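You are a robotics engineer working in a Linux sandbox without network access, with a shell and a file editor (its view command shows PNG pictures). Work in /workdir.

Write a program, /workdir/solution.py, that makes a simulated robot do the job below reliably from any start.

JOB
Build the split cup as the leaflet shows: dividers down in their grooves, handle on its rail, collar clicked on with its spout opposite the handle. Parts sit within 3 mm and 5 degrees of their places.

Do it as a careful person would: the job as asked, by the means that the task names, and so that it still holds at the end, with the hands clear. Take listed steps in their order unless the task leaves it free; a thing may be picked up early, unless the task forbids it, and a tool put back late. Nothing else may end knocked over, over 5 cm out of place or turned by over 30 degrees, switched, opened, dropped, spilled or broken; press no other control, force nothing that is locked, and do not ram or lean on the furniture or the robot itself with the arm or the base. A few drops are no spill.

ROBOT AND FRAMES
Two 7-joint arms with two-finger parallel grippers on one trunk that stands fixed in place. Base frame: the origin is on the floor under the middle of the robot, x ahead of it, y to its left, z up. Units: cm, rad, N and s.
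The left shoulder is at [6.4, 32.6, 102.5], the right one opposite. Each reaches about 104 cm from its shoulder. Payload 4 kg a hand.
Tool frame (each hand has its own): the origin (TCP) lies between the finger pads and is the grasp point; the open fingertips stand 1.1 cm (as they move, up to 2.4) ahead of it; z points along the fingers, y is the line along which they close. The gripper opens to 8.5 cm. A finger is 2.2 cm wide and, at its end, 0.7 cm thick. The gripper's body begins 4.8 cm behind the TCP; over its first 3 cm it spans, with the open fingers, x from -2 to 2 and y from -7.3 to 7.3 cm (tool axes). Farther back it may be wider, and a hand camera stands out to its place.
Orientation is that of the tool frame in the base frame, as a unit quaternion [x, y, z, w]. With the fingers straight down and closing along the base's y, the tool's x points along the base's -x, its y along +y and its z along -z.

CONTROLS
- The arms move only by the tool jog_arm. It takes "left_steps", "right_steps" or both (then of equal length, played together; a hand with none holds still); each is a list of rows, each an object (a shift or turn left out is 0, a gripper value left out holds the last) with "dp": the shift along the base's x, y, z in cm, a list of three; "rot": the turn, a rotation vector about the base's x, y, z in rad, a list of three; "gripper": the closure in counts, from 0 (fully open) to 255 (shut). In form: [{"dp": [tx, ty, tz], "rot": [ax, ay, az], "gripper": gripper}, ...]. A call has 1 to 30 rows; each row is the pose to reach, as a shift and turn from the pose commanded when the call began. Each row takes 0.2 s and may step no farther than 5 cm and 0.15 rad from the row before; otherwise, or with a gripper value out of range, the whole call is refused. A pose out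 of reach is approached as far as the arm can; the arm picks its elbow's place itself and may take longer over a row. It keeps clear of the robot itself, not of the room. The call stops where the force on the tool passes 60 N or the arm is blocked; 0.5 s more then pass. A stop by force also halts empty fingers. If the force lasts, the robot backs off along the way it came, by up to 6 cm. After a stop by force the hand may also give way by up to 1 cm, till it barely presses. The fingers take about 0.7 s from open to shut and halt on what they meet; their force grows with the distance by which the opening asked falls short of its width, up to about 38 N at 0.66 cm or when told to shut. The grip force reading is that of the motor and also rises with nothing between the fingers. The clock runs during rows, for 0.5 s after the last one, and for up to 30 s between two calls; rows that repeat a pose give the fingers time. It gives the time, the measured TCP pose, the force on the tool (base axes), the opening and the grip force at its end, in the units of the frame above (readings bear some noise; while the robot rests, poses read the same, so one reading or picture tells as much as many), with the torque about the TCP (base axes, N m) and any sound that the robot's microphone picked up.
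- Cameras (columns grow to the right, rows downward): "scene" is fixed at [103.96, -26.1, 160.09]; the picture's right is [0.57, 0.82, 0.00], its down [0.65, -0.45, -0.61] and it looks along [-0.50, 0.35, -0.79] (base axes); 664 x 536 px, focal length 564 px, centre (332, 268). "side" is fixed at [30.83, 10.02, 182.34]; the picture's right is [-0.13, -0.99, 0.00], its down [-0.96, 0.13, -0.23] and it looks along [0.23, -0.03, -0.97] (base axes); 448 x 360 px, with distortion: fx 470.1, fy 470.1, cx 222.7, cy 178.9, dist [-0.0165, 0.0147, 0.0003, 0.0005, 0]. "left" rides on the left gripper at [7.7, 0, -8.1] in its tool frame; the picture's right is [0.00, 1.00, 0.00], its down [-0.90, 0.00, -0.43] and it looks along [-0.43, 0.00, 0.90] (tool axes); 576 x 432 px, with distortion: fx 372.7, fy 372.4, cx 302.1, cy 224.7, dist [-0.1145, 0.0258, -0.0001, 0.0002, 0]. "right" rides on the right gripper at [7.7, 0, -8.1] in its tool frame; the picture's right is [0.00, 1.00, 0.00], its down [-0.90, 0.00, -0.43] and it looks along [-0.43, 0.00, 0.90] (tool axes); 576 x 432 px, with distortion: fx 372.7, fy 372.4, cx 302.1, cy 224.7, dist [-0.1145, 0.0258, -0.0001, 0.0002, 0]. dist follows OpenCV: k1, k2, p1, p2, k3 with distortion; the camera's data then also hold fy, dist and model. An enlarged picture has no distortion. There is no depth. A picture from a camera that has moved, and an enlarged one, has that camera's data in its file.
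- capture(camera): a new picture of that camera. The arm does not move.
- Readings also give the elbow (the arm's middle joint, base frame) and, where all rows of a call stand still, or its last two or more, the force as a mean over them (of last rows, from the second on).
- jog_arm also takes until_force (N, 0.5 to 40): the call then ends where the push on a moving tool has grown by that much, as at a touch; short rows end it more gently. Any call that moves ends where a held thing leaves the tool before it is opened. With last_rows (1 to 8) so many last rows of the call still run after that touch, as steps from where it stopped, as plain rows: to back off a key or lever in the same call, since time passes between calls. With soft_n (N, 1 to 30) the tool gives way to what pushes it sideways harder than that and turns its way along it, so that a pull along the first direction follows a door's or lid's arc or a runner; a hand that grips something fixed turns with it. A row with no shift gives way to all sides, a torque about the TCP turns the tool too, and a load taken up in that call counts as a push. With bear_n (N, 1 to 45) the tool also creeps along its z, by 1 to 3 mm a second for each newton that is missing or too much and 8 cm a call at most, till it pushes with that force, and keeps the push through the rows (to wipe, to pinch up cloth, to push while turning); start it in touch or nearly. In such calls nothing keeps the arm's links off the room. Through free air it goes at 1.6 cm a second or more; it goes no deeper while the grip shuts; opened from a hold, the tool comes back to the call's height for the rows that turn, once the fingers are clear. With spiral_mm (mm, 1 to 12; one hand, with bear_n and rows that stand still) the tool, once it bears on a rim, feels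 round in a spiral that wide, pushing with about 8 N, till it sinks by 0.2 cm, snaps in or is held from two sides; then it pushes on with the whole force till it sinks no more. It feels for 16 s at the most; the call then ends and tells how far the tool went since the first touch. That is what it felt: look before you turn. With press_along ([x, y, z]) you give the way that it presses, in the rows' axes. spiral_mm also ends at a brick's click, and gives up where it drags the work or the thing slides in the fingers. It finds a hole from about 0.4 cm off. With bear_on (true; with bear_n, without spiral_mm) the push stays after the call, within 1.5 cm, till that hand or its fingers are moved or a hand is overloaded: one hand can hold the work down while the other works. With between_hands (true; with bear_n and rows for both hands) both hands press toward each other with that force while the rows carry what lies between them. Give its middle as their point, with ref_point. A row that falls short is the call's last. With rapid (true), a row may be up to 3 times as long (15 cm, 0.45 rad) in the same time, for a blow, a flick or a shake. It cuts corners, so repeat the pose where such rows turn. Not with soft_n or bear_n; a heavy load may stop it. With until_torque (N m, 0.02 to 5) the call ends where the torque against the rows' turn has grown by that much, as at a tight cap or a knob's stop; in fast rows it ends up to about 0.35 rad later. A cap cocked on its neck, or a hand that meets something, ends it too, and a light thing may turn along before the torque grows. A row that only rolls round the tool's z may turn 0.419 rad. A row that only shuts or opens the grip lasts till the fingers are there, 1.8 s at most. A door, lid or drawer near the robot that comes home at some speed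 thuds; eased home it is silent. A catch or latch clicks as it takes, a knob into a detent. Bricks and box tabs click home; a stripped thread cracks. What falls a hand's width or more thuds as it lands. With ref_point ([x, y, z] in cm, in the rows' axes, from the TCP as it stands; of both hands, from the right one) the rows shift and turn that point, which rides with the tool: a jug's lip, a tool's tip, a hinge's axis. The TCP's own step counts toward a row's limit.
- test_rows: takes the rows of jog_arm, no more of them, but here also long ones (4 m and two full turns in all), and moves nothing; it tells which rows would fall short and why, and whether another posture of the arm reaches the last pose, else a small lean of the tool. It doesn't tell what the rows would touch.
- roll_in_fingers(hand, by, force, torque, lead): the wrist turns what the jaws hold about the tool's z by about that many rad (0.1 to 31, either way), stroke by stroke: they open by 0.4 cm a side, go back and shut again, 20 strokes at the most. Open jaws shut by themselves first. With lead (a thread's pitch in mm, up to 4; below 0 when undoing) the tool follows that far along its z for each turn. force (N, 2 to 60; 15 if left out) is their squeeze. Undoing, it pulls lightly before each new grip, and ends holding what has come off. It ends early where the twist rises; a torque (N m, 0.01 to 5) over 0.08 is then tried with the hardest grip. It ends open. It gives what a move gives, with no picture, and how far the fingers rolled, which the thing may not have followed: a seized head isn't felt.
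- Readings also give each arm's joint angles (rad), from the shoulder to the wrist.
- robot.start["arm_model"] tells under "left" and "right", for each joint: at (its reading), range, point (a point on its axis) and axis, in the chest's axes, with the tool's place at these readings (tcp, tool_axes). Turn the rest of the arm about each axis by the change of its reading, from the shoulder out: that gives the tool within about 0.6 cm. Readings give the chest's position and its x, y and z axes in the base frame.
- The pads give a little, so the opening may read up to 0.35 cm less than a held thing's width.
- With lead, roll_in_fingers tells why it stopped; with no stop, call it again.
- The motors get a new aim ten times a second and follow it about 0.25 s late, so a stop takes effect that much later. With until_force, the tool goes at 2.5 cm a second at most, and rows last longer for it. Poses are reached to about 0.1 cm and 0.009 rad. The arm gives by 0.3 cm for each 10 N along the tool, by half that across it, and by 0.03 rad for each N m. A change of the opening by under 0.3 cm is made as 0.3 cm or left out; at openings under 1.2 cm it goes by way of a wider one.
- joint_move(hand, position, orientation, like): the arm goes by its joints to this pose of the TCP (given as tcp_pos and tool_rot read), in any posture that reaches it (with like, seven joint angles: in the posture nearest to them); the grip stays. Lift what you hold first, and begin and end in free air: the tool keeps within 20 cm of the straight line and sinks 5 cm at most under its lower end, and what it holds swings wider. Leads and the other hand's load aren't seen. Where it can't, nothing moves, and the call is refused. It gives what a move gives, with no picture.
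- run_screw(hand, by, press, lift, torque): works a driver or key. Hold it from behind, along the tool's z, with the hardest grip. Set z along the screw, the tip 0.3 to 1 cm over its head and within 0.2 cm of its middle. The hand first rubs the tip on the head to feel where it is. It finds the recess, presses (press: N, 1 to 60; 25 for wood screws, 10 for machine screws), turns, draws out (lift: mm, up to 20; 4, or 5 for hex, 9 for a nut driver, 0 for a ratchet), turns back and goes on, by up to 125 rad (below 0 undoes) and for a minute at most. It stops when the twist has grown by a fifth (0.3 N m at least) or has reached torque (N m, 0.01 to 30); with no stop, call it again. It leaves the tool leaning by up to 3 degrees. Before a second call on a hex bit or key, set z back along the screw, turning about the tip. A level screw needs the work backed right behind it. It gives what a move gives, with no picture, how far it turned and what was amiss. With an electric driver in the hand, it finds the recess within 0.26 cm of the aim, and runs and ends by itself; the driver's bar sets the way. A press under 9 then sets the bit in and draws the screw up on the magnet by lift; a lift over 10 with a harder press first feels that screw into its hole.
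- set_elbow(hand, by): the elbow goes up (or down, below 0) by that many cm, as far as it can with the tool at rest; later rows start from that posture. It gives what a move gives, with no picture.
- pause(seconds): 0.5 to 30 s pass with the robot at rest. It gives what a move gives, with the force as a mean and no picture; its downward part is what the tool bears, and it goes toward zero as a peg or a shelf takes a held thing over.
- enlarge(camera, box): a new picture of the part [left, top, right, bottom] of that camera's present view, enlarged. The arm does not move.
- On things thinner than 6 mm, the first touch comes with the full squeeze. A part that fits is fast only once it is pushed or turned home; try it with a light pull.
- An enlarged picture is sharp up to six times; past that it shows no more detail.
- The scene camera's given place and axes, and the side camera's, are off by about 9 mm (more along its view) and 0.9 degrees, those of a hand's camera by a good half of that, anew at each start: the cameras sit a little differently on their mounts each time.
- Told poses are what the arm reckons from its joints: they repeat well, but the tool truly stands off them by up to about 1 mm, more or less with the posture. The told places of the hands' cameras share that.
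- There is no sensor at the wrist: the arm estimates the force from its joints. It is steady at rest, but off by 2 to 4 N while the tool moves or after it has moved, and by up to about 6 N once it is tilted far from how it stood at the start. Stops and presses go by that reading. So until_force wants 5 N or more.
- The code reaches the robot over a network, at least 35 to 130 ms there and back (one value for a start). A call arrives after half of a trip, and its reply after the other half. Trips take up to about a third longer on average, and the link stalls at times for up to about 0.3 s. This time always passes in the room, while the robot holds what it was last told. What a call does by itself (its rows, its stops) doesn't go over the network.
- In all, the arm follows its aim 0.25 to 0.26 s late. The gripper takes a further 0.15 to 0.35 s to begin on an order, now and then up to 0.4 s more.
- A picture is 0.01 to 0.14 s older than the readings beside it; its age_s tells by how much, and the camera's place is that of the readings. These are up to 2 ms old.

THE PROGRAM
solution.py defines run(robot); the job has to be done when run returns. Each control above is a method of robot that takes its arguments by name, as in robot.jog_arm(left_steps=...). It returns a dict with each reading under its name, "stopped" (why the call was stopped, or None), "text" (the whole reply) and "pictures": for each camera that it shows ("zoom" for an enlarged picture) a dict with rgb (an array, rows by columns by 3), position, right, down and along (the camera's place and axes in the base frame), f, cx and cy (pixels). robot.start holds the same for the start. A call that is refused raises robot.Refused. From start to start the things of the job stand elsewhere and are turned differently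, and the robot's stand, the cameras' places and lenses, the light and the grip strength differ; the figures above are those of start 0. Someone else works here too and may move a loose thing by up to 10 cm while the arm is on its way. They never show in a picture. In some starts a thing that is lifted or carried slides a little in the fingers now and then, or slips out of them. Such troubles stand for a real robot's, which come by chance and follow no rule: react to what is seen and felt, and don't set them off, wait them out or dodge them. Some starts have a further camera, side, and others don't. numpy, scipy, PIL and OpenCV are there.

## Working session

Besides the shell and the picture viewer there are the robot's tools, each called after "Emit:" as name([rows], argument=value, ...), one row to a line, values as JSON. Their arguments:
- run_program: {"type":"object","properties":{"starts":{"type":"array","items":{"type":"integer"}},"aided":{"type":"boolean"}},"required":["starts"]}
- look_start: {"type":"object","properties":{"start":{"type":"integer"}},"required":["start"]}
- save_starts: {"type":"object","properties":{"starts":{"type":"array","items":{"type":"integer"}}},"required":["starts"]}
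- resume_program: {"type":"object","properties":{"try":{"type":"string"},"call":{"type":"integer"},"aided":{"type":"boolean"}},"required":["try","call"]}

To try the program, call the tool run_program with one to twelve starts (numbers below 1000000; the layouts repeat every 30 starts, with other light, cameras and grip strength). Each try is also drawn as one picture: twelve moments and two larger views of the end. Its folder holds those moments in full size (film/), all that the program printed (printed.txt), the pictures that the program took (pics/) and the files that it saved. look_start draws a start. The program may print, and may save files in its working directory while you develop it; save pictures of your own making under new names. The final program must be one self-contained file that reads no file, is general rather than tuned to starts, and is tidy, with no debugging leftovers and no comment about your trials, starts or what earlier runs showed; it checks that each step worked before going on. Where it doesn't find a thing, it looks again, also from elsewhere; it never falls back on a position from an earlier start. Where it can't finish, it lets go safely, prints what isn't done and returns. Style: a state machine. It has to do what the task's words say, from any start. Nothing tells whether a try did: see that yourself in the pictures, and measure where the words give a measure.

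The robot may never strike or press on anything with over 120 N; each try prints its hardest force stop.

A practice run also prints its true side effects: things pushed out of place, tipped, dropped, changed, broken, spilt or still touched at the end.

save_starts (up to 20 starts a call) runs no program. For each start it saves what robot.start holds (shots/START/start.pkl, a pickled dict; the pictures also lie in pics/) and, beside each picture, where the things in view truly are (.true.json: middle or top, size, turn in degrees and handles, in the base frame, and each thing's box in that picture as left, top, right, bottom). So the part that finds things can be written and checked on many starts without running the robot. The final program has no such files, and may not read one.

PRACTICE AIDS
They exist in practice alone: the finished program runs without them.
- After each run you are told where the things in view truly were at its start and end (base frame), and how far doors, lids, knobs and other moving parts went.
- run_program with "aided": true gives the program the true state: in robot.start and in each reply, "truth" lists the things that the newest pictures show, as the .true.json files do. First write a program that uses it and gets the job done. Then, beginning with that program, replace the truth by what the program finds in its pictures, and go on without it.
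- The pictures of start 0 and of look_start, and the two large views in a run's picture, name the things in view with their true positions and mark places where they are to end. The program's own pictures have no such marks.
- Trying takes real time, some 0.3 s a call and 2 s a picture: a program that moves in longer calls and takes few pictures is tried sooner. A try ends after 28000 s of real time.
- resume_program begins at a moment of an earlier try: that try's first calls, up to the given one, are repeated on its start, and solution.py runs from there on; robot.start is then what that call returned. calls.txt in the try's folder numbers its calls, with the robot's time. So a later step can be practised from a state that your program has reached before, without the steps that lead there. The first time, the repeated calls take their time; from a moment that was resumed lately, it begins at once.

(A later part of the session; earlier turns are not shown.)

```bash
cd /workdir && cat src/d_fit.py src/e_find.py
```

```text
# ---------------------------------------------------------------- pictures and model fitting

class View:
    """An undistorted picture with its camera's told pose and the bodies that may hide things."""

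    def __init__(self, picture, mount, blockers=()):
        axes = np.stack([picture["right"], picture["down"], picture["along"]], 1)
        self.told = pose(picture["position"], rotvec(axes))
        self.rgb = np.asarray(picture["rgb"], np.float32)
        self.f = picture["f"]
        self.centre = np.array([picture["cx"], picture["cy"]]) - 0.5
        self.mount = mount
        self.play = np.zeros(6)
        self.looseness = 1.0
        self.blockers = list(blockers)
        self.layers = {}

    @property
    def camera(self):
        return self.told @ self.mount.error @ pose(self.play[:3], self.play[3:])

    def pixels(self, local):
        return self.centre + self.f * local[..., :2] / np.maximum(local[..., 2:], 0.1)

    def project(self, points):
        return self.pixels(apply(inverse(self.camera), points))

    def ray(self, pixel):
        return unit(self.camera[:3, :3] @ np.r_[(pixel - self.centre) / self.f, 1.0])

    def inside(self, pixels, margin=3):
        size = np.array(self.rgb.shape[1::-1])
        return ((pixels > margin) & (pixels < size - 1 - margin)).all(-1)

    def layer(self, channel, blur):
        key = (tuple(channel), blur)
        if key not in self.layers:
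            self.layers[key] = cv2.GaussianBlur(self.rgb @ channel, (0, 0), blur)
        return self.layers[key]

    def unblocked(self, points, owner):
        return in_sight(self.camera[:3, 3], points, [b for b in self.blockers if b[0] is not owner])


def in_sight(eye, points, bodies):
    """Whether each point is clear of all (shape, frame) bodies as seen from the eye."""
    clear = np.ones(len(points), bool)
    for shape, frame in bodies:
        back = inverse(frame)
        clear &= ~shape.crossed(apply(back, eye), apply(back, points), 0.995)
    return clear


class Mount:
    """How a camera truly sits relative to its told pose, and how it sees white."""

    def __init__(self):
        self.error = np.eye(4)
        self.white = None


def lookup(image, pixels):
    pixels = pixels.astype(np.float32)
    return cv2.remap(image, pixels[..., 0], pixels[..., 1], cv2.INTER_LINEAR,
                     borderMode=cv2.BORDER_REPLICATE)


class Edges(NamedTuple):
    """The edges of a shape, or some groups of them, and the shape's place in a model."""

    shape: Shape
    groups: tuple = None
    place: np.ndarray = np.eye(4)


def visible_edges(edges, frame, view):
    """Edge samples in sight: their points (model frame), picture normals and whether signed.

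    A signed normal points to the darker side, or on an outline away from the thing.
    """
    shape, groups, frame = edges.shape, edges.groups, frame @ edges.place
    local = inverse(view.camera) @ frame
    eye = inverse(local)[:3, 3]
    index = np.arange(len(shape.points))
    if groups is not None:
        index = index[np.isin(shape.groups, groups)]
    points, tangents, radii = shape.points[index], shape.tangents[index], shape.radii[index]
    reach = np.linalg.norm(points - eye, axis=1)
    across = np.cross((points - eye) / reach[:, None], tangents)
    openness = np.linalg.norm(across, axis=1)
    across /= np.maximum(openness, 1e-6)[:, None]
    keep = (openness > 0.15) & view.inside(view.pixels(apply(local, points)))
    if shape.outline_only:
        plus = shape.crossed(eye, points + across * 0.015, 9)
        keep &= plus != shape.crossed(eye, points - across * 0.015, 9)
        across[plus] *= -1
        points = points + across * radii[:, None]
        keep &= ~shape.crossed(eye, points + across * 0.15, 9)
        signed = np.ones(len(points), bool)
    else:
        side = (across * shape.dark_sides[index]).sum(1)
        across[side < 0] *= -1
        signed = side != 0
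        keep &= ~(shape.crossed(eye, points + across * 0.03, 1 - 0.15 / reach)
                  & shape.crossed(eye, points - across * 0.03, 1 - 0.15 / reach))
    keep &= view.unblocked(apply(frame, points), shape)
    points, tangents, across = points[keep], tangents[keep], across[keep]
    here = view.pixels(apply(local, points))
    along = view.pixels(apply(local, points + 0.01 * tangents)) - here
    normals = along[:, ::-1] * [1, -1] / np.linalg.norm(along, axis=1, keepdims=True)
    outward = view.pixels(apply(local, points + 0.01 * across)) - here
    normals *= np.where((normals * outward).sum(1) < 0, -1, 1)[:, None]
    return apply(edges.place, points), normals, signed[keep]


def edge_profiles(shape, view, pixels, normals, signed, reach, blur):
    """Edge strength at whole-pixel steps from -reach to reach along each normal."""
    steps = np.arange(-reach - 1, reach + 2)[None, :, None]
    line = pixels[:, None] + normals[:, None] * steps
    along = (normals[:, ::-1] * [1, -1])[:, None] * max(1.5, blur)
    image = view.layer(shape.channel, blur)
    values = sum(lookup(image, line + k * along) for k in (-1, 0, 1)) / 3
    fall = (values[:, :-2] - values[:, 2:]) * blur
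    return np.where(signed[:, None], np.maximum(fall, 0), np.abs(fall))


class Matches:
    """For each edge sample seen in a view, the strongest picture edges within `span` cm."""

    def __init__(self, edges, frame, view, span):
        self.view, shape = view, edges.shape
        self.points, self.normals, signed = visible_edges(edges, frame, view)
        self.scale = view.f / np.linalg.norm(frame[:3, 3] - view.camera[:3, 3])
        if len(self.points) == 0:
            return
        reach = max(4, round(span * self.scale))
        pixels = view.project(apply(frame, self.points))
        blur = 1.0 if reach < 12 else 1.6
        strength = edge_profiles(shape, view, pixels, self.normals, signed, reach, blur)
        before, middle, after = strength[:, :-2], strength[:, 1:-1], strength[:, 2:]
        floor = 6.0 if shape.outline_only else 1.5
        peaks = np.where((middle >= before) & (middle > after) & (middle > floor), middle, 0)
        exact = np.arange(1 - reach, reach) + 0.5 * (before - after) / np.minimum(
            before - 2 * middle + after, -1e-6)
        best = np.argsort(-peaks, 1)[:, :3]
        peaks = np.take_along_axis(peaks, best, 1)
        self.targets = (pixels * self.normals).sum(1)[:, None] + np.take_along_axis(exact, best, 1)
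        self.targets[peaks == 0] = 1e6
        self.trust = peaks / (peaks[:, :1] + floor)

    def misses(self, local, width):
        """Distance in pixels from each sample to its likeliest edge, and a weight for it."""
        miss = (self.view.pixels(local) * self.normals).sum(1)[:, None] - self.targets
        weight = self.trust / (1 + (miss / width) ** 2) ** 2
        pick = weight.argmax(1)[:, None]
        return np.take_along_axis(miss, pick, 1)[:, 0], np.take_along_axis(weight, pick, 1)[:, 0]


FREE = (3.0, 3.0, 3.0, 0.5, 0.5, 0.5)
UPRIGHT = (3.0, 3.0, 3.0, 1e-4, 1e-4, 0.05)
UNTURNED = (3.0, 3.0, 3.0, 1e-4, 1e-4, 1e-4)
TILTED = (3.0, 3.0, 3.0, 0.3, 0.3, 1e-4)
FIXED = (0.01, 0.01, 0.01, 1e-4, 1e-4, 1e-4)
TOLD_SPREAD = (0.025, 0.025, 0.025, 5e-4, 5e-4, 5e-4)
MOUNT_SPREAD = (0.5, 0.5, 1.0, 0.008, 0.008, 0.008)
DAMPING = 2000.0


def fit(model, views, guess, spread, spans, pivot=None, mount=None, register=False):
    """Pose of a model (a list of Edges) that lays it on the pictures, and the share that agrees.

    `spread` is how far the pose may differ from the guess, along and about the axes of `pivot`
    (a frame in the model). Each picture's told pose has a little play, which `register` keeps.
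    With `mount`, that camera's mounting error is fitted too.
    """
    pivot = np.eye(4) if pivot is None else pivot
    frame, agreement = guess @ pivot, 0.0
    for span in spans:
        slack = np.repeat([30 if mount and span > 0.3 else 1, 1], 3)
        told = [TOLD_SPREAD * slack * view.looseness for view in views]
        firmness = np.concatenate([spread, MOUNT_SPREAD] + told) ** -2.0
        found = [Matches(edges, frame @ inverse(pivot), view, span) for view in views for edges in model]
        for narrowing in (0.7, 0.5, 0.35, 0.25, 0.25):
            drift = inverse(guess @ pivot) @ frame
            error = mount.error if mount else np.eye(4)
            state = np.concatenate([drift[:3, 3], rotvec(drift), error[:3, 3], rotvec(error)]
                                   + [view.play for view in views])
            matrix, slope = np.diag(firmness), firmness * state
            agreeing = seen = 0
            for match in [match for match in found if len(match.points)]:
                k, points = views.index(match.view), apply(inverse(pivot), match.points)
                to_camera = inverse(match.view.camera) @ frame
                local = apply(to_camera, points)
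                miss, weight = match.misses(local, max(1.2, narrowing * span * match.scale))
                agreeing += (np.abs(miss) < max(1.3, 0.04 * match.scale)).sum()
                seen += len(miss)
                by_point = np.c_[match.normals, -(match.normals * local[:, :2]).sum(1) / local[:, 2]]
                by_point *= match.view.f / local[:, 2:]
                by_shift = by_point @ to_camera[:3, :3]
                by_camera = -np.c_[by_point, np.cross(local, by_point)]
                rows = np.zeros((len(miss), len(state)))
                rows[:, :6] = np.c_[by_shift, np.cross(points, by_shift)]
                rows[:, 6:12] = by_camera * (match.view.mount is mount)
                rows[:, 12 + 6 * k:18 + 6 * k] = by_camera
                matrix += rows.T @ (rows * weight[:, None])
                slope += rows.T @ (miss * weight)
            matrix[range(3, 6), range(3, 6)] += DAMPING
            step = -np.linalg.solve(matrix, slope)
            frame = frame @ pose(step[:3], step[3:6])
            for view, change in zip(views, step[12:].reshape(-1, 6)):
                view.play = view.play + change
            if mount:
                mount.error = mount.error @ pose(step[6:9], step[9:12])
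            agreement = agreeing / max(seen, 20 * len(views))
    for view in views:
        if register:
            view.told, view.looseness = view.camera @ inverse(view.mount.error), 0.3
        view.play = np.zeros(6)
    return frame @ inverse(pivot), agreement


def agreement_at(model, views, frame):
    return fit(model, views, frame, FIXED, (0.15,))[1]


def best_fit(fits):
    return max(fits, key=lambda result: result[1])


def edge_score(edges, frame, views, blur):
    """Mean edge strength under those of the edges that are in sight at this pose."""
    values = [np.zeros(10)]
    for view in views:
        points, normals, signed = visible_edges(edges, frame, view)
        if len(points):
            pixels = view.project(apply(frame, points))
            strength = edge_profiles(edges.shape, view, pixels, normals, signed, 0, blur)
            values.append(np.sqrt(strength[:, 0]))
    return np.concatenate(values).mean()


def best_turn(model, frame, views, blur=2.0):
    """The pose, turned about its own z, at which the model's edges show most strongly."""
    return max((frame @ spin(z=turn) for turn in np.arange(0, 2 * math.pi, rad(1.5))),
               key=lambda turned: sum(edge_score(edges, turned, views, blur) for edges in model))


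# ---------------------------------------------------------------- finding things

def tint_mask(view, tint):
    """The pixels of a colour, judged against the white of the table."""
    if "tints" not in view.layers:
        logs = np.log(cv2.GaussianBlur(view.rgb, (0, 0), 0.8) + 4)
        light = logs.mean(2)
        pale = (light > np.percentile(light, 55)) & (np.ptp(logs, axis=2) < 0.35) & (light < 5.5)
        if view.mount.white is None:
            view.mount.white = np.median(logs[pale], 0)
        view.layers["tints"] = logs - view.mount.white
    logs = view.layers["tints"]
    red, blue, light = logs[..., 0] - logs[..., 1], logs[..., 2] - logs[..., 1], logs.mean(2)
    if tint == "teal":
        mask = (red < -0.33) & (blue > -0.1) & (blue < 0.35)
    elif tint == "pink":
        mask = (red > 0.55) & (blue > 0.1) & (red > blue)
    elif tint == "purple":
        mask = (blue > 0.35) & (blue > red + 0.2) & (red > -0.05)
    elif tint == "grey":
        mask = (blue - red > 0.04) & (np.abs(red + 0.1) < 0.12) & (light < -0.25) & (light > -1.9)
        mask = ndimage.binary_opening(ndimage.binary_closing(mask, iterations=1), iterations=1)
    else:
        mask = (blue - red < -0.3) & (blue < -0.15)
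    return mask


def open_pixels(view):
    """The pixels in which the camera's own fingers are not in the way."""
    if "open" not in view.layers:
        mask = np.ones(view.rgb.shape[:2], np.uint8)
        shape, frame = view.blockers[0]
        for corners in shape.solids:
            local = apply(inverse(view.camera) @ frame, corners)
            if local[:, 2].min() > 0.5:
                cv2.fillConvexPoly(mask, cv2.convexHull(view.pixels(local).astype(np.int32)), 0)
        view.layers["open"] = cv2.erode(mask, np.ones((15, 15), np.uint8)).astype(np.float32)
    return view.layers["open"]


class Grid:
    """Square cells over a level area; the first index runs along x."""

    def __init__(self, low, high, cell):
        self.low, self.cell = np.array(low[:2], float), cell
        self.size = np.ceil((np.array(high[:2]) - self.low) / cell).astype(int) + 1
        self.x, self.y = self.low[:, None, None] + cell * np.indices(self.size)

    def distance(self, point):
        return np.hypot(self.x - point[0], self.y - point[1])

    def warp(self, view, image, z):
        """What the view shows of the level plane at height z; 0 outside the picture."""
        cells = np.array([[0, self.cell, self.low[0]], [self.cell, 0, self.low[1]], [0, 0, z], [0, 0, 1]])
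        lens = np.array([[view.f, 0, view.centre[0]], [0, view.f, view.centre[1]], [0, 0, 1]])
        return cv2.warpPerspective(image, lens @ (inverse(view.camera) @ cells)[:3], self.size[::-1],
                                   flags=cv2.INTER_LINEAR | cv2.WARP_INVERSE_MAP)

    def blend(self, views, images, z, doubt):
        """The mean over the views that see each cell, less where few of them do."""
        total = sum(self.warp(v, image * open_pixels(v), z) for v, image in zip(views, images))
        return total / (sum(self.warp(v, open_pixels(v), z) for v in views) + doubt)

    def peak(self, score):
        index = np.unravel_index(score.argmax(), score.shape)
        return float(score[index]), self.x[index], self.y[index]


def find_leaflet(pairs):
    """The sloping plane of the leaflet's print as (normal toward the robot, offset), or None."""
    sift, points = cv2.SIFT_create(), []
    for pair in pairs:
        (marks_a, codes_a), (marks_b, codes_b) = [
            sift.detectAndCompute(v.rgb.mean(2).astype(np.uint8), open_pixels(v).astype(np.uint8))
            for v in pair]
        if min(len(marks_a), len(marks_b)) < 2:
            continue
        eye_a, eye_b = (view.camera[:3, 3] for view in pair)
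        for best, second in cv2.BFMatcher().knnMatch(codes_a, codes_b, k=2):
            rays = np.c_[pair[0].ray(marks_a[best.queryIdx].pt), -pair[1].ray(marks_b[best.trainIdx].pt)]
            depth = np.linalg.lstsq(rays, eye_b - eye_a, rcond=None)[0]
            meets = np.linalg.norm(rays @ depth - (eye_b - eye_a)) < 0.5 and 15 < depth[0] < 100
            if best.distance < 0.8 * second.distance and meets:
                points.append(eye_a + rays[:, 0] * depth[0])
    if len(points) < 25:
        return None
    points, chance, inliers = np.array(points), np.random.default_rng(0), []
    for a, b, c in points[chance.integers(len(points), size=(3000, 3))]:
        normal = unit(np.cross(b - a, c - a))
        if abs(normal[0]) > 0.6:
            inliers = max(inliers, points[np.abs((points - a) @ normal) < 0.7], key=len)
    if len(inliers) < 25:
        return None
    middle = inliers.mean(0)
    normal = np.linalg.svd(inliers - middle, full_matrices=False)[2][2]
    normal *= -np.sign(normal[0])
    return normal, -normal @ middle


def find_rim(views, grid, heights):
    """Score and middle of the likeliest sharp ring of the cup's size that is darker inside."""
    reach = round((CUP_INNER + 1.5) / grid.cell)
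    offsets = np.indices((2 * reach + 1,) * 2) - reach
    radii = np.maximum(np.hypot(*offsets), 1)
    sharp, soft = (np.exp(-0.5 * ((radii * grid.cell - CUP_INNER) / w) ** 2) for w in (0.15, 0.6))
    kernels = (offsets / radii * (sharp / sharp.sum() - 0.8 * soft / soft.sum())).astype(np.float32)
    greys = [np.log(cv2.GaussianBlur(view.rgb.mean(2), (0, 0), 0.7) + 4) for view in views]
    found = []
    for z in heights:
        total = seen = 0
        for view, grey in zip(views, greys):
            valid = ndimage.minimum_filter(grid.warp(view, open_pixels(view), z), 3)
            slope = np.array(np.gradient(grid.warp(view, grey, z)))
            slope *= valid / (np.hypot(*slope) + 0.05)
            score = sum(cv2.filter2D(s, -1, kernel) for s, kernel in zip(slope, kernels))
            total, seen = total + ndimage.maximum_filter(score, 5), seen + valid
        value, x, y = grid.peak(cv2.blur(total, (3, 3)) / (cv2.blur(seen, (reach, reach)) + 1))
        found.append((value, np.array([x, y, z])))
    return max(found, key=lambda entry: entry[0])


def centre_on_rim(view, cup):
    """Gives the view the play that lays the rim which it shows on the rim of the cup's pose."""
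    rim = apply(cup, UP * CUP_HEIGHT)
    _, seen = find_rim([view], Grid(rim - 8, rim + 8, 0.15), rim[2] + np.arange(-2, 2.1, 0.5))
    view.play[:3] = (rim - seen) @ view.camera[:3, :3]


def find_table_edge(views, grid, z):
    """The x of the long line where the picture turns lighter toward the things."""
    slopes = []
    for view in views:
        valid = ndimage.minimum_filter(grid.warp(view, open_pixels(view), z), 5) > 0.99
        slope = np.gradient(grid.warp(view, np.log(view.rgb[..., 2] + 4), z), axis=0)
        slopes.append(np.percentile(np.where(valid, slope, 0), 40, axis=1))
    strength = np.sum(np.maximum(slopes, 0), 0)
    return grid.x[np.flatnonzero(strength > 0.35 * strength.max())[-1], 0]


def fill_boards(wood):
    """The mask with each large patch filled to the rectangle round it and the rest left out."""
    filled = np.zeros(wood.shape, np.uint8)
    patches, count = ndimage.label(ndimage.binary_opening(wood, iterations=2))
    for label in range(1, count + 1):
        cells = np.argwhere(patches == label)[:, ::-1].astype(np.int32)
        if len(cells) > 150:
            cv2.fillConvexPoly(filled, cv2.boxPoints(cv2.minAreaRect(cells)).round().astype(np.int32), 1)
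    return filled > 0


def search(shape, tint, rests, views, grid, likely=1.0):
    """Resting poses, best first with their scores, at which the shape's edges meet colour borders.

    `rests` are the ways of lying about the grid's origin; each is tried at every turn and cell.
    Standing upright counts as a little likelier than the others, and `likely` weighs the cells.
    """
    middle = np.r_[grid.x.mean(), grid.y.mean(), rests[0][2, 3]]
    nearness = []
    for view in views:
        mask = tint_mask(view, tint)
        border = mask & ~ndimage.binary_erosion(mask, border_value=1)
        width = 1.3 * grid.cell * view.f / np.linalg.norm(middle - view.camera[:3, 3])
        distance = cv2.distanceTransform((~border).astype(np.uint8), cv2.DIST_L2, 3)
        nearness.append(1 / (1 + (np.minimum(distance, 500) / width) ** 2))
    points = shape.points[::max(1, len(shape.points) // 80)]
    pad, levels, found = math.ceil(np.linalg.norm(points, axis=1).max() / grid.cell) + 1, {}, []
    wide = Grid(grid.low - pad * grid.cell, grid.low + (grid.size + pad) * grid.cell, grid.cell)
    for rest, turn in itertools.product(rests, np.arange(0, 2 * math.pi, rad(10))):
        frame, score = spin(z=turn) @ rest, np.zeros(grid.size, np.float32)
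        for x, y, z in np.round(apply(frame, points) / grid.cell).astype(int) + (pad, pad, 0):
            if z not in levels:
                levels[z] = wide.blend(views, nearness, z * grid.cell, doubt=0.5)
            score += levels[z][x:x + grid.size[0], y:y + grid.size[1]]
        value, x, y = grid.peak(score * likely / len(points))
        found.append((value if rest[2, 2] > 0.99 else 0.92 * value, shift(x, y) @ frame))
    return sorted(found, key=lambda entry: -entry[0])
```

```bash
cd /workdir && cat src/f_arm.py src/g_things.py
```

```text
# ---------------------------------------------------------------- the arms

UPPER_ARM, FOREARM, WRIST_TO_TCP = 42.08, 31.44, 30.95
REACH, LEAST_BEND, MOST_BEND, MOST_ROLL = 72.8, 0.28, 1.95, 2.85
OPEN, SHUT, FINGER_HALF = 8.52, 0.0, 1.1
BACK_OFF = 4.0


class Setback(Exception):
    """A step did not work out; the state machine looks again and tries anew."""


class NoWay(Setback):
    """No clear route leads to where an arm should go."""


class Link:
    """The robot and its latest readings."""

    def __init__(self, robot):
        self.robot = robot
        self.readings = robot.start
        self.snapped = False

    def call(self, control, **arguments):
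        try:
            reply = getattr(self.robot, control)(**arguments)
        except self.robot.Refused as refusal:
            raise Setback(f"{control} was refused: {refusal}") from refusal
        if "t" in reply:
            self.readings = reply
        self.snapped |= any(line.startswith("heard") and ("snap" in line or "click" in line)
                            for line in reply["text"].splitlines())
        return reply


class Arm:
    def __init__(self, link, name):
        self.link, self.name = link, name
        start = link.robot.start
        self.side = 1 if name == "left" else -1
        self.shoulder = np.add(start["chest position"], start["arm_model"][name]["point"][1])
        self.mount = Mount()
        self.lens = start["pictures"][name]
        self.tool_to_camera = inverse(self.frame) @ View(self.lens, self.mount).told
        self.aim = self.frame  # the pose last commanded
        self.load = self.grasp = self.in_hand = self.least_gap = self.taken_from = None

    def reading(self, key):
        return np.array(self.link.readings[f"{self.name}_{key}"], float)

    @property
    def frame(self):
        return pose(self.reading("tcp_pos"), Rotation.from_quat(self.reading("tool_rot")).as_rotvec())

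    @property
    def gap(self):
        return float(self.reading("finger_gap"))

    def bearing(self, point):
        return heading_of(point - self.shoulder)

    def limbs(self, frame):
        """Elbow, at its highest, and wrist at a tool pose."""
        wrist = apply(frame, (0, 0, -WRIST_TO_TCP))
        stretch, line = np.linalg.norm(wrist - self.shoulder), unit(wrist - self.shoulder)
        along = min((UPPER_ARM ** 2 - FOREARM ** 2 + stretch ** 2) / (2 * stretch), UPPER_ARM - 0.01)
        across = unit(UP - line * line[2]) * math.sqrt(UPPER_ARM ** 2 - along ** 2)
        return self.shoulder + line * along + across, wrist

    def hand_at(self, frames, gap=None):
        """Spheres that cover the hand, and points on its load, at all these tool poses."""
        spheres = hand_spheres(self.gap if gap is None else gap)
        if self.load:
            outline = apply(self.in_hand, self.load.outline)
            spheres = np.vstack([spheres, np.c_[outline, np.zeros(len(outline))]])
        return np.concatenate([np.c_[apply(frame, spheres[:, :3]), spheres[:, 3]] for frame in frames])

    def limb_spheres(self, elbow, wrist):
        points = np.vstack([np.linspace(self.shoulder, elbow, 7), np.linspace(elbow, wrist, 7)])
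        return np.c_[points, np.full(len(points), 6.0)]

    def posture(self, frame):
        """Wrist's distance from the shoulder, its bend and its roll (0 in mid-range) at a pose."""
        elbow, wrist = self.limbs(frame)
        forearm = unit(wrist - elbow) @ frame[:3, :3]
        return np.linalg.norm(wrist - self.shoulder), math.acos(forearm[2]), -heading_of(forearm)

    def strain(self, frame):
        """0 for an easy pose, rising to 1 at the arm's limits and beyond 1 past them."""
        stretch, bend, roll = self.posture(frame)
        return max(0.0, 1 + (stretch - REACH) / 4, 1 + (28 - stretch) / 4,
                   1 + (LEAST_BEND - bend) / 0.25, 1 + (bend - MOST_BEND) / 0.25,
                   1 + (abs(roll) - MOST_ROLL) / 0.4)

    def within_reach(self, frame):
        """The pose, drawn level toward the shoulder as far as the arm needs."""
        while self.posture(frame)[0] > REACH - 0.3:
            frame = pose(-0.5 * toward(self.bearing(apply(frame, (0, 0, -WRIST_TO_TCP))))) @ frame
        return frame

    def legs(self, waypoints, pace):
        """The poses of each leg of a route, the hand twisting the way round that the wrist allows."""
        legs, start, roll = [], self.aim, self.side * self.reading("joint angles")[6]
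        roll += wrap(self.posture(start)[2] - roll)
        for target in waypoints:
            ways = []
            for turns in (0, 1, -1):
                poses = straight(start, target, pace, turns)
                rolls = np.unwrap([self.posture(frame)[2] for frame in [start] + poses])
                ways.append((poses, roll + rolls[-1] - rolls[0]))
            poses, roll = min(ways, key=lambda way: max(abs(way[1]), math.pi))
            legs.append(poses)
            start = target
        return legs

    def rows(self, poses):
        rows, last = [], np.zeros(3)
        for frame in poses:
            turn = rotvec(frame @ inverse(self.aim))
            last = min((turn + 2 * math.pi * k * unit(turn) for k in (0, -1, 1)),
                       key=lambda same: np.linalg.norm(same - last))
            rows.append({"dp": (frame[:3, 3] - self.aim[:3, 3]).tolist(), "rot": last.tolist()})
        return {f"{self.name}_steps": rows}

    def can_follow(self, legs):
        """Whether all poses are in reach without the wrist passing through its straight posture."""
        if not legs:
            return True
        stretches, bends, _ = zip(*map(self.posture, sum(legs, [self.aim])))
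        if min(bends) < min(LEAST_BEND, bends[0], bends[-1]) - 0.05 or max(stretches) > REACH + 1.5:
            return False
        poses = [frame for leg in legs for frame in leg[::-5][::-1]]
        return "every row is in reach" in self.link.call("test_rows", **self.rows(poses[-30:]))["text"]

    def follow(self, poses, **options):
        """Runs the poses as rows. Returns whether the arm was stopped on the way."""
        for first in range(0, len(poses), 20):
            chunk = poses[first:first + 20]
            reply = self.link.call("jog_arm", **self.rows(chunk), **options)
            distance, angle = apart(self.frame, chunk[-1])
            cut_short = reply["stopped"] or "out of reach" in reply["text"]
            adrift = not options and (distance > 0.17 or angle > 0.014)
            self.aim = self.frame if cut_short or adrift else chunk[-1]
            self.check_load(reply["stopped"] or "")
            if cut_short:
                return bool(reply["stopped"])
        return False

    def check_load(self, stop):
        if self.load:
            self.load.frame = self.frame @ self.in_hand
            if self.gap < self.least_gap or "left the tool" in stop:
                lost, self.load = self.load, None
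                raise Setback(f"the {lost.name} has slipped out of the fingers")

    def go(self, poses):
        """Runs the poses through free air and makes sure that the tool is at the last one."""
        target = poses[-1]
        stopped = self.follow(poses)
        if not stopped and self.aim is not target and apart(self.frame, target)[0] < 1.5:
            stopped = self.follow(straight(self.aim, target, 1.0))
        distance, angle = apart(self.frame, target)
        if stopped or distance > 0.5 or angle > 0.04:
            raise Setback(f"the {self.name} arm did not get to {target[:3, 3].round()}")

    def move(self, target, pace=4.0):
        self.go(straight(self.aim, target, pace))

    def feel(self, target, force, pace=0.5):
        """Moves until the push has grown by `force`. Returns whether it met something."""
        return self.follow(straight(self.aim, target, pace), until_force=force)

    def raise_elbow(self):
        sag = self.limbs(self.frame)[0][2] - self.reading("elbow")[2]
        if sag > 3:
            self.link.call("set_elbow", hand=self.name, by=float(sag))

    def unfold(self):
        position, orientation = [40, 24 * self.side, 110], [0, 1, 0, 0]
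        self.link.call("joint_move", hand=self.name, position=position, orientation=orientation,
                       like=[0.2 * self.side, 0.3, -0.2, 1.4, 0.1, 1.45, 2.6])
        self.aim = tool_down(position, 0)

    def grip(self, gap):
        counts = round(np.interp(gap, (0, 0.56, 1.85, 5.24, OPEN), (255, 240, 200, 100, 0)))
        self.link.call("jog_arm", **{f"{self.name}_steps": [{"gripper": counts}] * 3})

    def back_off(self):
        self.move(self.within_reach(self.aim @ shift(z=-BACK_OFF)), pace=1.5)

    def release(self):
        self.load = None
        self.grip(self.gap + 1.0)
        self.back_off()

    def box_round(self, points):
        """The part of the camera's view, in its pixels, that holds these points."""
        local = apply(inverse(self.frame @ self.tool_to_camera @ self.mount.error), points)
        flat = np.clip(local[:, :2] / np.maximum(local[:, 2:], 1.0), -1, 1)
        squared = (flat ** 2).sum(1, keepdims=True)
        k1, k2 = self.lens.get("dist", (0, 0))[:2]
        pixels = self.lens["f"] * flat * (1 + k1 * squared + k2 * squared ** 2)
        pixels += (self.lens["cx"], self.lens["cy"])
        full = np.array(self.lens["rgb"].shape[1::-1], float)
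        low, high = np.clip(pixels.min(0), 0, full), np.clip(pixels.max(0), 0, full)
        size = full * np.clip(((high - low) / full).max(), 1 / 6, 1)
        corner = np.clip((low + high - size) / 2, 0, full - size)
        return [int(v) for v in (*corner, *(corner + size))]

    def picture(self, points=None):
        """An enlarged picture of these points, or of the whole view."""
        height, width = self.lens["rgb"].shape[:2]
        box = [0, 0, width, height] if points is None else self.box_round(points)
        return self.link.call("enlarge", camera=self.name, box=box)["pictures"]["zoom"]


# ---------------------------------------------------------------- the things of the job

@dataclass(eq=False)
class Grasp:
    """A tool pose in a thing's frame; `held` is that pose once the fingers have squared it."""

    frame: np.ndarray
    held: np.ndarray
    width: float
    opening: float
    cost: float


def grasps_at(point, closing, approach, width, opening, depth, pitches, leans=(0,), cost=0.0):
    """Grasps whose fingertips go `depth` past the point, pitched about the closing line."""
    result = []
    for flip, pitch, lean in itertools.product((1, -1), pitches, leans):
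        y, z = flip * np.array(closing, float), np.array(approach, float)
        pad = pose(point, rotvec(np.c_[np.cross(y, z), y, z]))
        tool = spin(y=rad(pitch)) @ shift(z=depth - fingertip(width))
        result.append(Grasp(pad @ spin(x=rad(lean)) @ tool, pad @ tool, width, opening,
                            cost + (pitch / 20) ** 2 + (lean / 4) ** 2))
    return result


@dataclass(eq=False)
class Thing:
    name: str
    tint: str
    shape: Shape
    grasps: list
    seat: np.ndarray = None  # its place in the cup's frame; the cup's own is on the table
    entry: float = 0.0  # how far above its seat it first meets the cup
    standoff: float = 0.0  # how far it keeps off the cup's wall on the way there
    drop: float = 0.0  # how far above its seat the fingers have to let go of it
    twins: tuple = (np.eye(4),)  # the turns that leave it looking the same
    lies: tuple = (np.eye(4),)  # the ways in which it can rest, standing first
    pinches: list = ()  # grasps that lift it when it has fallen over, to hand it to the other hand
    end_pinches: list = ()  # grasps that only move it out of a tight spot
    frame: np.ndarray = None  # where it was last seen
    missed: np.ndarray = None  # where it was last looked for in vain
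    seated: bool = False

    def __post_init__(self):
        corners = self.shape.corners()
        self.model = [Edges(self.shape)]
        self.middle = (corners.min(0) + corners.max(0)) / 2
        self.box = np.array(list(itertools.product(*zip(corners.min(0), corners.max(0)))))
        self.outline = self.shape.points[::max(1, len(self.shape.points) // 60)]

    @property
    def centre(self):
        return apply(self.frame, self.middle)

    def resting(self, turned, z):
        """The pose, turned like this, that is centred on the origin and rests at height z."""
        x, y, _ = apply(turned, self.middle)
        return shift(-x, -y, z - apply(turned, self.shape.corners())[:, 2].min()) @ turned

    def turn_between(self, a, b):
        return min(np.linalg.norm(rotvec(inverse(a) @ b @ twin)) for twin in self.twins)


def make_cup():
    grasps = []
    for angle in (90, 75, 105, -90, -75, -105):
        out = toward(rad(angle))
        grasps += grasps_at(out * (CUP_INNER + CUP_OUTER) / 2 + UP * (CUP_HEIGHT - 1), out, -UP, 0.4, 1.5, 1.3,
                            (0, 12, -12, 24, -24), cost=abs(abs(angle) - 90) / 30)
    return Thing("cup", "white", cup_shape(), grasps)


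def flat_pinches(x, z, closing, width, pitches, rolls=(0,), cost=0.0):
    """Grasps over two opposite edges of a lying divider, centred on this point of its face."""
    pinches = []
    for face, pitch, roll in itertools.product((1, -1), pitches, rolls):
        axes, span = spin(z=rad(roll))[:3, :3], width * math.cos(rad(roll))
        point = (x, face * (DIVIDER_HALF + FINGER_HALF * math.sin(rad(abs(pitch)))), z)
        pinches += grasps_at(point, axes @ closing, -face * axes[:, 1], span, min(span + 0.9, OPEN),
                             width / 2 * math.sin(rad(abs(roll))), (pitch,),
                             cost=cost + (abs(pitch) + abs(roll)) / 5)
    return pinches


def make_divider(colour, side):
    tab, width = UP * (DIVIDER_HEIGHT - 1.1), DIVIDER_WIDTHS[colour]
    grasps = grasps_at(tab, (0, 1, 0), -UP, 2 * DIVIDER_HALF, 2.0, 1.2, (0, 10, -10, 20, -20))
    grasps += grasps_at(tab, (1, 0, 0), -UP, 2 * TAB_HALF, 4.2, 1.1, (0, 8, -8, 16, -16, 24, -24), cost=1.5)
    pinches, end_pinches = [], []
    for z, cost in ((3.5, 0), (1.8, 0.6), (5.2, 0.6)):
        pinches += flat_pinches(0, z, (1, 0, 0), width, (0, 10, -10, 20, -20, 30, -30), cost=cost)
        pinches += flat_pinches(0, z, (1, 0, 0), width, (0, 15, -15), (20, -20), cost)
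    for k in (1, -1):
        pinches += grasps_at((k * (width / 2 - 1.1), 0, 3.5), (0, 1, 0), (-k, 0, 0), 2 * DIVIDER_HALF,
                             2.0, 0.0, (0, 15, -15, 30, -30), (0, 15, -15))
        end_pinches += flat_pinches(k * (TAB_HALF + FINGER_HALF + 0.25), DIVIDER_SHOULDER / 2, UP,
                                    DIVIDER_SHOULDER, (0, 10, -10, 20, -20))
    pinches = [pinch for pinch in pinches if apply(pinch.frame, HAND_CAMERA)[2] < DIVIDER_HEIGHT + 2]
    lies = [spin(x=rad(tilt)) for tilt in (0, 90, 25, 50, 72, 108)]
    lies += [spin(x=rad(90)) @ spin(z=rad(roll)) for roll in (20, -20, 55, -55)]
    lies += [spin(y=rad(turn)) for turn in (25, 55, 90)]
    return Thing(f"{colour} divider", colour, divider_shape(colour), grasps,
                 seat=shift(y=side * GROOVES[colour], z=CUP_FLOOR), entry=CUP_HEIGHT - CUP_FLOOR,
                 twins=(np.eye(4), spin(z=math.pi)), lies=tuple(lies),
                 pinches=pinches, end_pinches=end_pinches)


def make_handle():
    grasps = grasps_at((2.3, 0, 3.9), (0, 1, 0), -UP, 1.6, 3.4, 1.3,
                       (0, 10, -10, 20, -20, 30, -30, 45, -45), (0, 5, -5, 10, -10))
    grasps += grasps_at((1.65, 0, 3.8), (1, 0, 0), -UP, 4.2, 6.0, 1.0, (0, 15, -15, 30, -30), cost=1)
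    grasps += grasps_at((0.1, 0, 4.2), (0, 1, 0), -UP, 2.08, 3.6, 0.8, (45, -45), cost=2)
    for side, slant in itertools.product((1, -1), (25, 35, 45, 55, 65)):
        approach = np.array([0, -side * math.sin(rad(slant)), -math.cos(rad(slant))])
        grasps += grasps_at((1.65, 0, 3.0) - approach * 0.9, (1, 0, 0), approach, 4.2, 5.6, 0.6, (0,),
                            cost=2 + abs(slant - 45) / 20)
    over = shift(z=HANDLE_HEIGHT) @ spin(x=math.pi)
    return Thing("handle", "purple", handle_shape(), grasps, seat=shift(RAIL_X, 0, RAIL_FOOT),
                 entry=RAIL_TOP - RAIL_FOOT, standoff=0.3, twins=(np.eye(4), over),
                 lies=(np.eye(4), spin(x=rad(90)), spin(y=rad(90)), spin(y=rad(-90))))


def make_collar():
    grasps = []
    for angle in (180, 160, 200, 140, 220, 120, 240, 60, 300):
        out = toward(rad(angle))
        for pitch in (0, 10, -10, 20, -20):
            point = out * 4.4 + UP * (1.4 + FINGER_HALF * math.sin(rad(abs(pitch))))
            grasps += grasps_at(point, out, -UP, 0.9, 2.2, 0.8, (pitch,), cost=abs(angle - 180) / 60)
    return Thing("collar", "grey", collar_shape(), grasps, entry=COLLAR_SKIRT, drop=0.55,
                 seat=shift(z=CUP_HEIGHT - COLLAR_SKIRT) @ spin(z=math.pi))


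def collar_presses(angle):
    """Poses of the shut hand, leaning outward, with its tips on the collar's wall at this angle."""
    touch = toward(angle) * COLLAR_OUTER + UP * COLLAR_HEIGHT
    return [(tool_down(touch, angle + math.pi, rad(lean)) @ spin(x=rad(tilt))
             @ shift(y=-0.65 * np.sign(tilt), z=-fingertip(SHUT)), ((lean - 18) / 10) ** 2 + (tilt / 15) ** 2)
            for lean in (13, 18, 25) for tilt in (0, 10, -10, 20, -20, 30, -30)]
```

```bash
cd /workdir && cat src/h_bench.py
```

```text
# ---------------------------------------------------------------- the bench: what stands where

BOARD_THICKNESS, LEAFLET_HEIGHT = 0.9, 29.0
SLOT_TOP, SLOT_HALF, LIFT = 3.3, (2.7, 1.4), 5.2
TABLE_HEIGHTS = range(68, 85)
SEATED_SPREAD = (0.1, 0.1, 0.1, 1e-4, 1e-4, 0.02)
SIGHT = np.array([-math.sin(rad(21)), 0.0, math.cos(rad(21))])


class Bench:
    """The table and all on it, and moves and viewpoints that keep clear of them."""

    def __init__(self, link):
        self.link = link
        self.arms = [Arm(link, "left"), Arm(link, "right")]
        self.cup, self.handle, self.collar = make_cup(), make_handle(), make_collar()
        self.dividers = [make_divider(colour, side) for colour in GROOVES for side in (1, -1)]
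        self.parts = self.dividers + [self.handle, self.collar]
        self.table = max(TABLE_HEIGHTS)
        self.edge = self.leaflet = self.grid = self.wood = None
        self.slots = []  # the poses of the blocks in which the dividers stand at first

    def other(self, arm):
        return self.arms[arm is self.arms[0]]

    def bodies(self, but=()):
        things = [t for t in [self.cup] + self.parts if t.frame is not None and t not in but]
        return [(thing.shape, thing.frame) for thing in things]

    def is_over_cup(self, point):
        return math.dist(point[:2], self.cup.frame[:2, 3]) < CUP_OUTER + 1

    def set_cup(self, frame):
        self.cup.frame = frame
        for part in self.parts:
            if part.seated:
                part.frame = frame @ part.seat

    def cup_model(self, *groups):
        """These groups of the cup's edges, each for itself, and the parts that sit on it."""
        return ([Edges(self.cup.shape, (group,)) for group in groups]
                + [Edges(part.shape, (BODY,), part.seat) for part in self.parts if part.seated])

    def fit_cup(self, views, guess, groups, spread, spans, **options):
        """Fits the cup, with the parts that sit on it, and keeps the result as its pose."""
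        self.set_cup(guess)
        self.block(views, self.bodies())
        frame, agreement = fit(self.cup_model(*groups), views, guess, spread, spans, **options)
        self.set_cup(frame)
        self.block(views, self.bodies())
        return frame, agreement

    def shows_seated(self, views, part):
        """Whether the pictures show the part in its place on the cup."""
        seat = self.cup.frame @ part.seat
        frame, agreement = fit(part.model, views, seat, SEATED_SPREAD, (0.3, 0.15, 0.1))
        telling = [Edges(part.shape, (SPOUT,))] if part is self.collar else part.model
        agreement = min(agreement, agreement_at(telling, views, frame))
        note("check", part.name, round(agreement, 2), mdesc(inverse(seat) @ frame), off(part, frame))
        aside, above = np.split((inverse(seat) @ frame)[:3, 3], [2])
        return (agreement > 0.5 and np.linalg.norm(aside) < 0.25 and abs(above[0]) < 0.3
                and apart(seat, frame)[1] < rad(3))

    def floor(self, points):
        """The height of the table, or of a board or slot block on it, under each point."""
        if self.wood is None:
            return self.table + BOARD_THICKNESS
        cells = np.round((points[:, :2] - self.grid.low) / self.grid.cell).astype(int)
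        cells = np.clip(cells, 0, self.grid.size - 1)
        heights = BOARD_THICKNESS * self.wood[cells[:, 0], cells[:, 1]]
        for slot in self.slots:
            heights[(np.abs(apply(inverse(slot), points)[:, :2]) < SLOT_HALF).all(1)] = SLOT_TOP
        return self.table + heights

    def room(self, points, but=()):
        """How far each point is from the leaflet, what lies behind it, and all things."""
        room = np.full(len(points), np.inf)
        if self.leaflet:
            normal, offset = self.leaflet
            room = np.maximum(points @ normal + offset, points[:, 2] - self.table - LEAFLET_HEIGHT)
        for shape, frame in self.bodies(but):
            local = apply(inverse(frame), points)
            near = np.linalg.norm(local, axis=1) < 24
            if near.any():
                room[near] = np.minimum(room[near], shape.distance(local[near]))
        return room

    def clearances(self, arm, frames, gap=None, but=()):
        """The least room that the hand and its load have at these poses: to things, and under them."""
        spheres = arm.hand_at(frames, gap)
        points, radii = spheres[:, :3], spheres[:, 3]
        return ((self.room(points, (arm.load, *but)) - radii).min(),
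                (points[:, 2] - self.floor(points) - radii).min())

    def clearance(self, arm, frames, gap=None, but=()):
        return min(self.clearances(arm, frames, gap, but))

    def separation(self, arm, frames, gap=None):
        """The least room between the arms at these poses: at either hand, and from limb to limb."""
        other = self.other(arm)
        hand = arm.hand_at(frames, gap)
        limbs = np.concatenate([arm.limb_spheres(*arm.limbs(frame)) for frame in frames])
        their_hand = other.hand_at([other.frame])
        their_limbs = other.limb_spheres(other.reading("elbow"), other.limbs(other.frame)[1])
        return (min(room_between(hand, their_hand), room_between(hand, their_limbs),
                    room_between(limbs, their_hand)), room_between(limbs, their_limbs))

    def raised(self, arm, frame, height):
        """The pose, lifted to at least this height over the table and kept within reach."""
        return arm.within_reach(shift(z=max(0, self.table + height - frame[2, 3])) @ frame)

    def low_routes(self, arm, target):
        """Routes that keep a load low, and away from the table's edge, for most of the way."""
        def risk(route):
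            points = np.array([frame[:3, 3] for frame in route])
            x, _, z = ((points[1:] + points[:-1]) / 2).T
            weights = 1 + np.maximum(0, z - lower[2, 3]) / 3 + np.maximum(0, self.edge + 12 - x) / 4
            return np.linalg.norm(np.diff(points, axis=0), axis=1) @ weights

        lower, upper = sorted((arm.aim, target), key=lambda frame: frame[2, 3])
        routes, way = [[lower, upper]], lower[:3, 3] - upper[:3, 3]
        for lane, turn, distance, over in itertools.product(
                (0, 4.2, -4.2), (0, 25, -25, 50, -50), (8, 11, 14), (0, 3)):
            beside = toward(heading_of(way) + rad(turn)) * min(distance, np.linalg.norm(way[:2]))
            top, foot = pose(beside + UP * over) @ upper, pose(beside + UP * way[2]) @ upper
            along = [lower, shift(x=lane) @ lower, pose(foot[:3, 3], rotvec(lower))]
            routes += [[*along, *turned, top, shift(z=over) @ upper, upper] for turned in ([foot], [])]
        brink = min(self.edge + 3, lower[0, 3], upper[0, 3])
        routes = [route for route in routes if all(frame[0, 3] >= brink for frame in route)]
        return [route[1:] if upper is target else route[-2::-1] for route in sorted(routes, key=risk)]

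    def routes(self, arm, target):
        """Lists of waypoints that may lead to the target, the best first."""
        ends = (arm.aim, target)
        yield from self.low_routes(arm, target) if arm.load else [[target]]
        for height in (16, 20, 26, 32)[not arm.load:]:
            high = [self.raised(arm, frame, height) for frame in ends]
            yield [*high, target]
            upright = [arm.within_reach(tool_down(frame[:3, 3], heading_of(-frame[:3, 0]))) for frame in high]
            yield [high[0], *upright, high[1], target]
        for drawn in (0.8, 0.6):
            between = (arm.aim[:3, 3] + target[:3, 3]) / 2
            between = arm.shoulder + (between - arm.shoulder) * drawn
            between[2] = self.table + 30
            turns = [tool_down(between, heading_of(-frame[:3, 0])) for frame in ends]
            yield [self.raised(arm, arm.aim, 26), *turns, self.raised(arm, target, 26), target]

    def find_way(self, arm, target):
        """The legs of the first route that is clear and in reach, or None."""
        def margins(frames):
            return np.array([*self.clearances(arm, frames), self.separation(arm, frames)[0]])

        needed = np.minimum(margins([arm.frame]) - 0.2,
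                            np.clip(margins([target]) - 0.2, (-0.2, -0.2, 0.5), (2, 2.5, 3)))
        for route in self.routes(arm, target):
            route = [b for a, b in itertools.pairwise([arm.aim, *route]) if max(apart(a, b)) > 0.01]
            legs = arm.legs(route, pace=2.0 if arm.load else 4.0)
            if all((margins(leg) > needed).all() for leg in arm.legs(route, pace=1.5)) and arm.can_follow(legs):
                if arm.load: note("route", [(f[:3, 3] - (self.edge, 0, self.table)).round(1).tolist() for f in [arm.aim] + route])
                return legs
        return None

    def travel(self, arm, target):
        arm.raise_elbow()
        legs = self.find_way(arm, target)
        if legs is None and not arm.load and self.is_parked(self.other(arm)):
            note("untangle", arm.name, arm.reading("joint angles"))
            self.lift_clear(arm, 32)
            if self.clearance(arm, [arm.frame]) > 10:
                arm.unfold()
                legs = self.find_way(arm, target)
        if legs is None:
            raise NoWay(f"no clear way for the {arm.name} arm to {target[:3, 3].round()}")
        for leg in legs:
            arm.go(leg)

    def lift_clear(self, arm, height):
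        """Takes the hand straight up out of the work, to this height over the table."""
        if arm.aim[2, 3] < self.table + height:
            arm.follow(straight(arm.aim, self.raised(arm, arm.aim, height), 1.5))

    def lift_both(self, height):
        """Moves both hands up, or down, together. Returns whether they were stopped."""
        targets = [shift(z=height) @ arm.aim for arm in self.arms]
        left, right = (arm.rows([target]) for arm, target in zip(self.arms, targets))
        stopped = self.link.call("jog_arm", **left, **right, until_force=30)["stopped"]
        for arm, target in zip(self.arms, targets):
            arm.aim = arm.frame if stopped else target
        return bool(stopped)

    def lift_height(self, thing, frame):
        """How far the thing has to rise from this pose to come free of a slot or the cup."""
        if thing is self.cup:
            return 1.5
        local = apply(inverse(self.cup.frame) @ frame, thing.outline)
        on_cup = np.hypot(local[:, 0], local[:, 1]).min() < RAIL_X
        return max(LIFT, on_cup * (CUP_HEIGHT + 1 - local[:, 2].min()))

    def holding_over(self, arm, frame):
        """The tool pose at which the load hangs just free over this pose."""
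        return shift(z=self.lift_height(arm.load, frame)) @ frame @ inverse(arm.in_hand)

    def parking(self, arm):
        """Where the arm waits: out at its side, or with a load over the place it came from."""
        if arm.load:
            return self.holding_over(arm, arm.taken_from)
        return tool_down((36, 46 * arm.side, 108), rad(70) * arm.side)

    def is_parked(self, arm):
        return apart(arm.aim, self.parking(arm))[0] < 1

    def park(self, arm):
        if not self.is_parked(arm):
            self.lift_clear(arm, self.holding_over(arm, arm.load.frame)[2, 3] - self.table if arm.load else 17)
            self.travel(arm, self.parking(arm))

    def make_way(self, arm):
        """Parks the other arm; if this one bars its way out, this one goes first."""
        other = self.other(arm)
        if not self.is_parked(other) and self.find_way(other, self.parking(other)) is None:
            with contextlib.suppress(Setback):
                self.park(arm)
        self.park(other)

    def withdraw(self):
        """Parks both arms, the one that is deeper in the work last."""
        deeper = min(self.arms, key=lambda arm: self.clearance(arm, [arm.frame]))
        self.make_way(deeper)
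        self.park(deeper)

    def viewpoints(self, arm, points, heading, pitch, distance, but):
        """Clear tool poses, the nearest to the wish first, from which the camera sees the points."""
        other, middle = self.other(arm), points.mean(0)
        bodies = self.bodies(but) + [(hand_shape(other.gap), other.frame)]
        wishes = itertools.product(range(-180, 180, 15), range(-40, 41, 10), (0, 4, 8, 14, -4))
        for turn, tip, farther in sorted(
                wishes, key=lambda w: (w[0] / 35) ** 2 + (w[1] / 18) ** 2 + (w[2] / 7) ** 2):
            frame = tool_down((0, 0, 0), heading + rad(turn), np.clip(pitch + rad(tip), -0.7, 0.9))
            eye = middle - frame[:3, :3] @ SIGHT * (distance + farther)
            frame[:3, 3] = eye - frame[:3, :3] @ arm.tool_to_camera[:3, 3]
            if (arm.strain(frame) < 0.8 and self.clearance(arm, [frame]) > 2.5
                    and min(self.separation(arm, [frame])) > 3.5 and in_sight(eye, points, bodies).mean() > 0.7):
                yield frame

    def face(self, arm, points, heading, pitch, distance, but):
        """Takes the camera to a view of the points; the things in `but` may hide some of them."""
        for frame in itertools.islice(self.viewpoints(arm, points, heading, pitch, distance, but), 0, 25, 6):
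            with contextlib.suppress(NoWay):
                return self.travel(arm, frame)
        raise Setback(f"the {arm.name} camera has no view of {points.mean(0).round()}")

    def view(self, arm, points=None):
        """A picture from where the arm is, of these points or of all in its sight."""
        hands = [(hand_shape(a.gap), a.frame) for a in (arm, self.other(arm))]
        return View(arm.picture(points), arm.mount, hands + self.bodies())

    def block(self, views, bodies):
        """Tells the views which bodies, besides the hands, may hide things."""
        for view in views:
            view.blockers = view.blockers[:2] + bodies

    def look(self, arm, thing, heading, pitch, distance, margin=1.5):
        """Takes the camera to a view of the thing and returns its picture."""
        points = apply(thing.frame, thing.outline)
        built = [self.cup] + [part for part in self.parts if part.seated]
        self.face(arm, points, heading, pitch, distance, but=[thing] + built * self.is_over_cup(thing.centre))
        return self.view(arm, surround(points, margin))

    def level_spots(self, radius, but=(), on_wood=False):
        """Points with this much level top round them, and how far each is from other things."""
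        spots = []
        for area, z in ((~self.wood, 0), (self.wood, BOARD_THICKNESS))[:1 + on_wood]:
            inner = ndimage.distance_transform_edt(np.pad(area, 1))[1:-1, 1:-1] * self.grid.cell
            keep = (inner > radius)[::2, ::2]
            spots.append(np.c_[self.grid.x[::2, ::2][keep], self.grid.y[::2, ::2][keep],
                               np.full(keep.sum(), self.table + z)])
        spots = np.vstack(spots)
        slots = [np.linalg.norm(spots - slot[:3, 3], axis=1) - SLOT_HALF[0] for slot in self.slots]
        return spots, np.min([self.room(spots + UP * 2, but), *slots], 0)


def room_between(a, b):
    """The least gap between two sets of spheres."""
    return (cdist(a[:, :3], b[:, :3]) - a[:, 3:] - b[:, 3]).min()


def surround(points, margin):
    return np.concatenate([points + margin * step for step in np.r_[np.eye(3), -np.eye(3)]])
```

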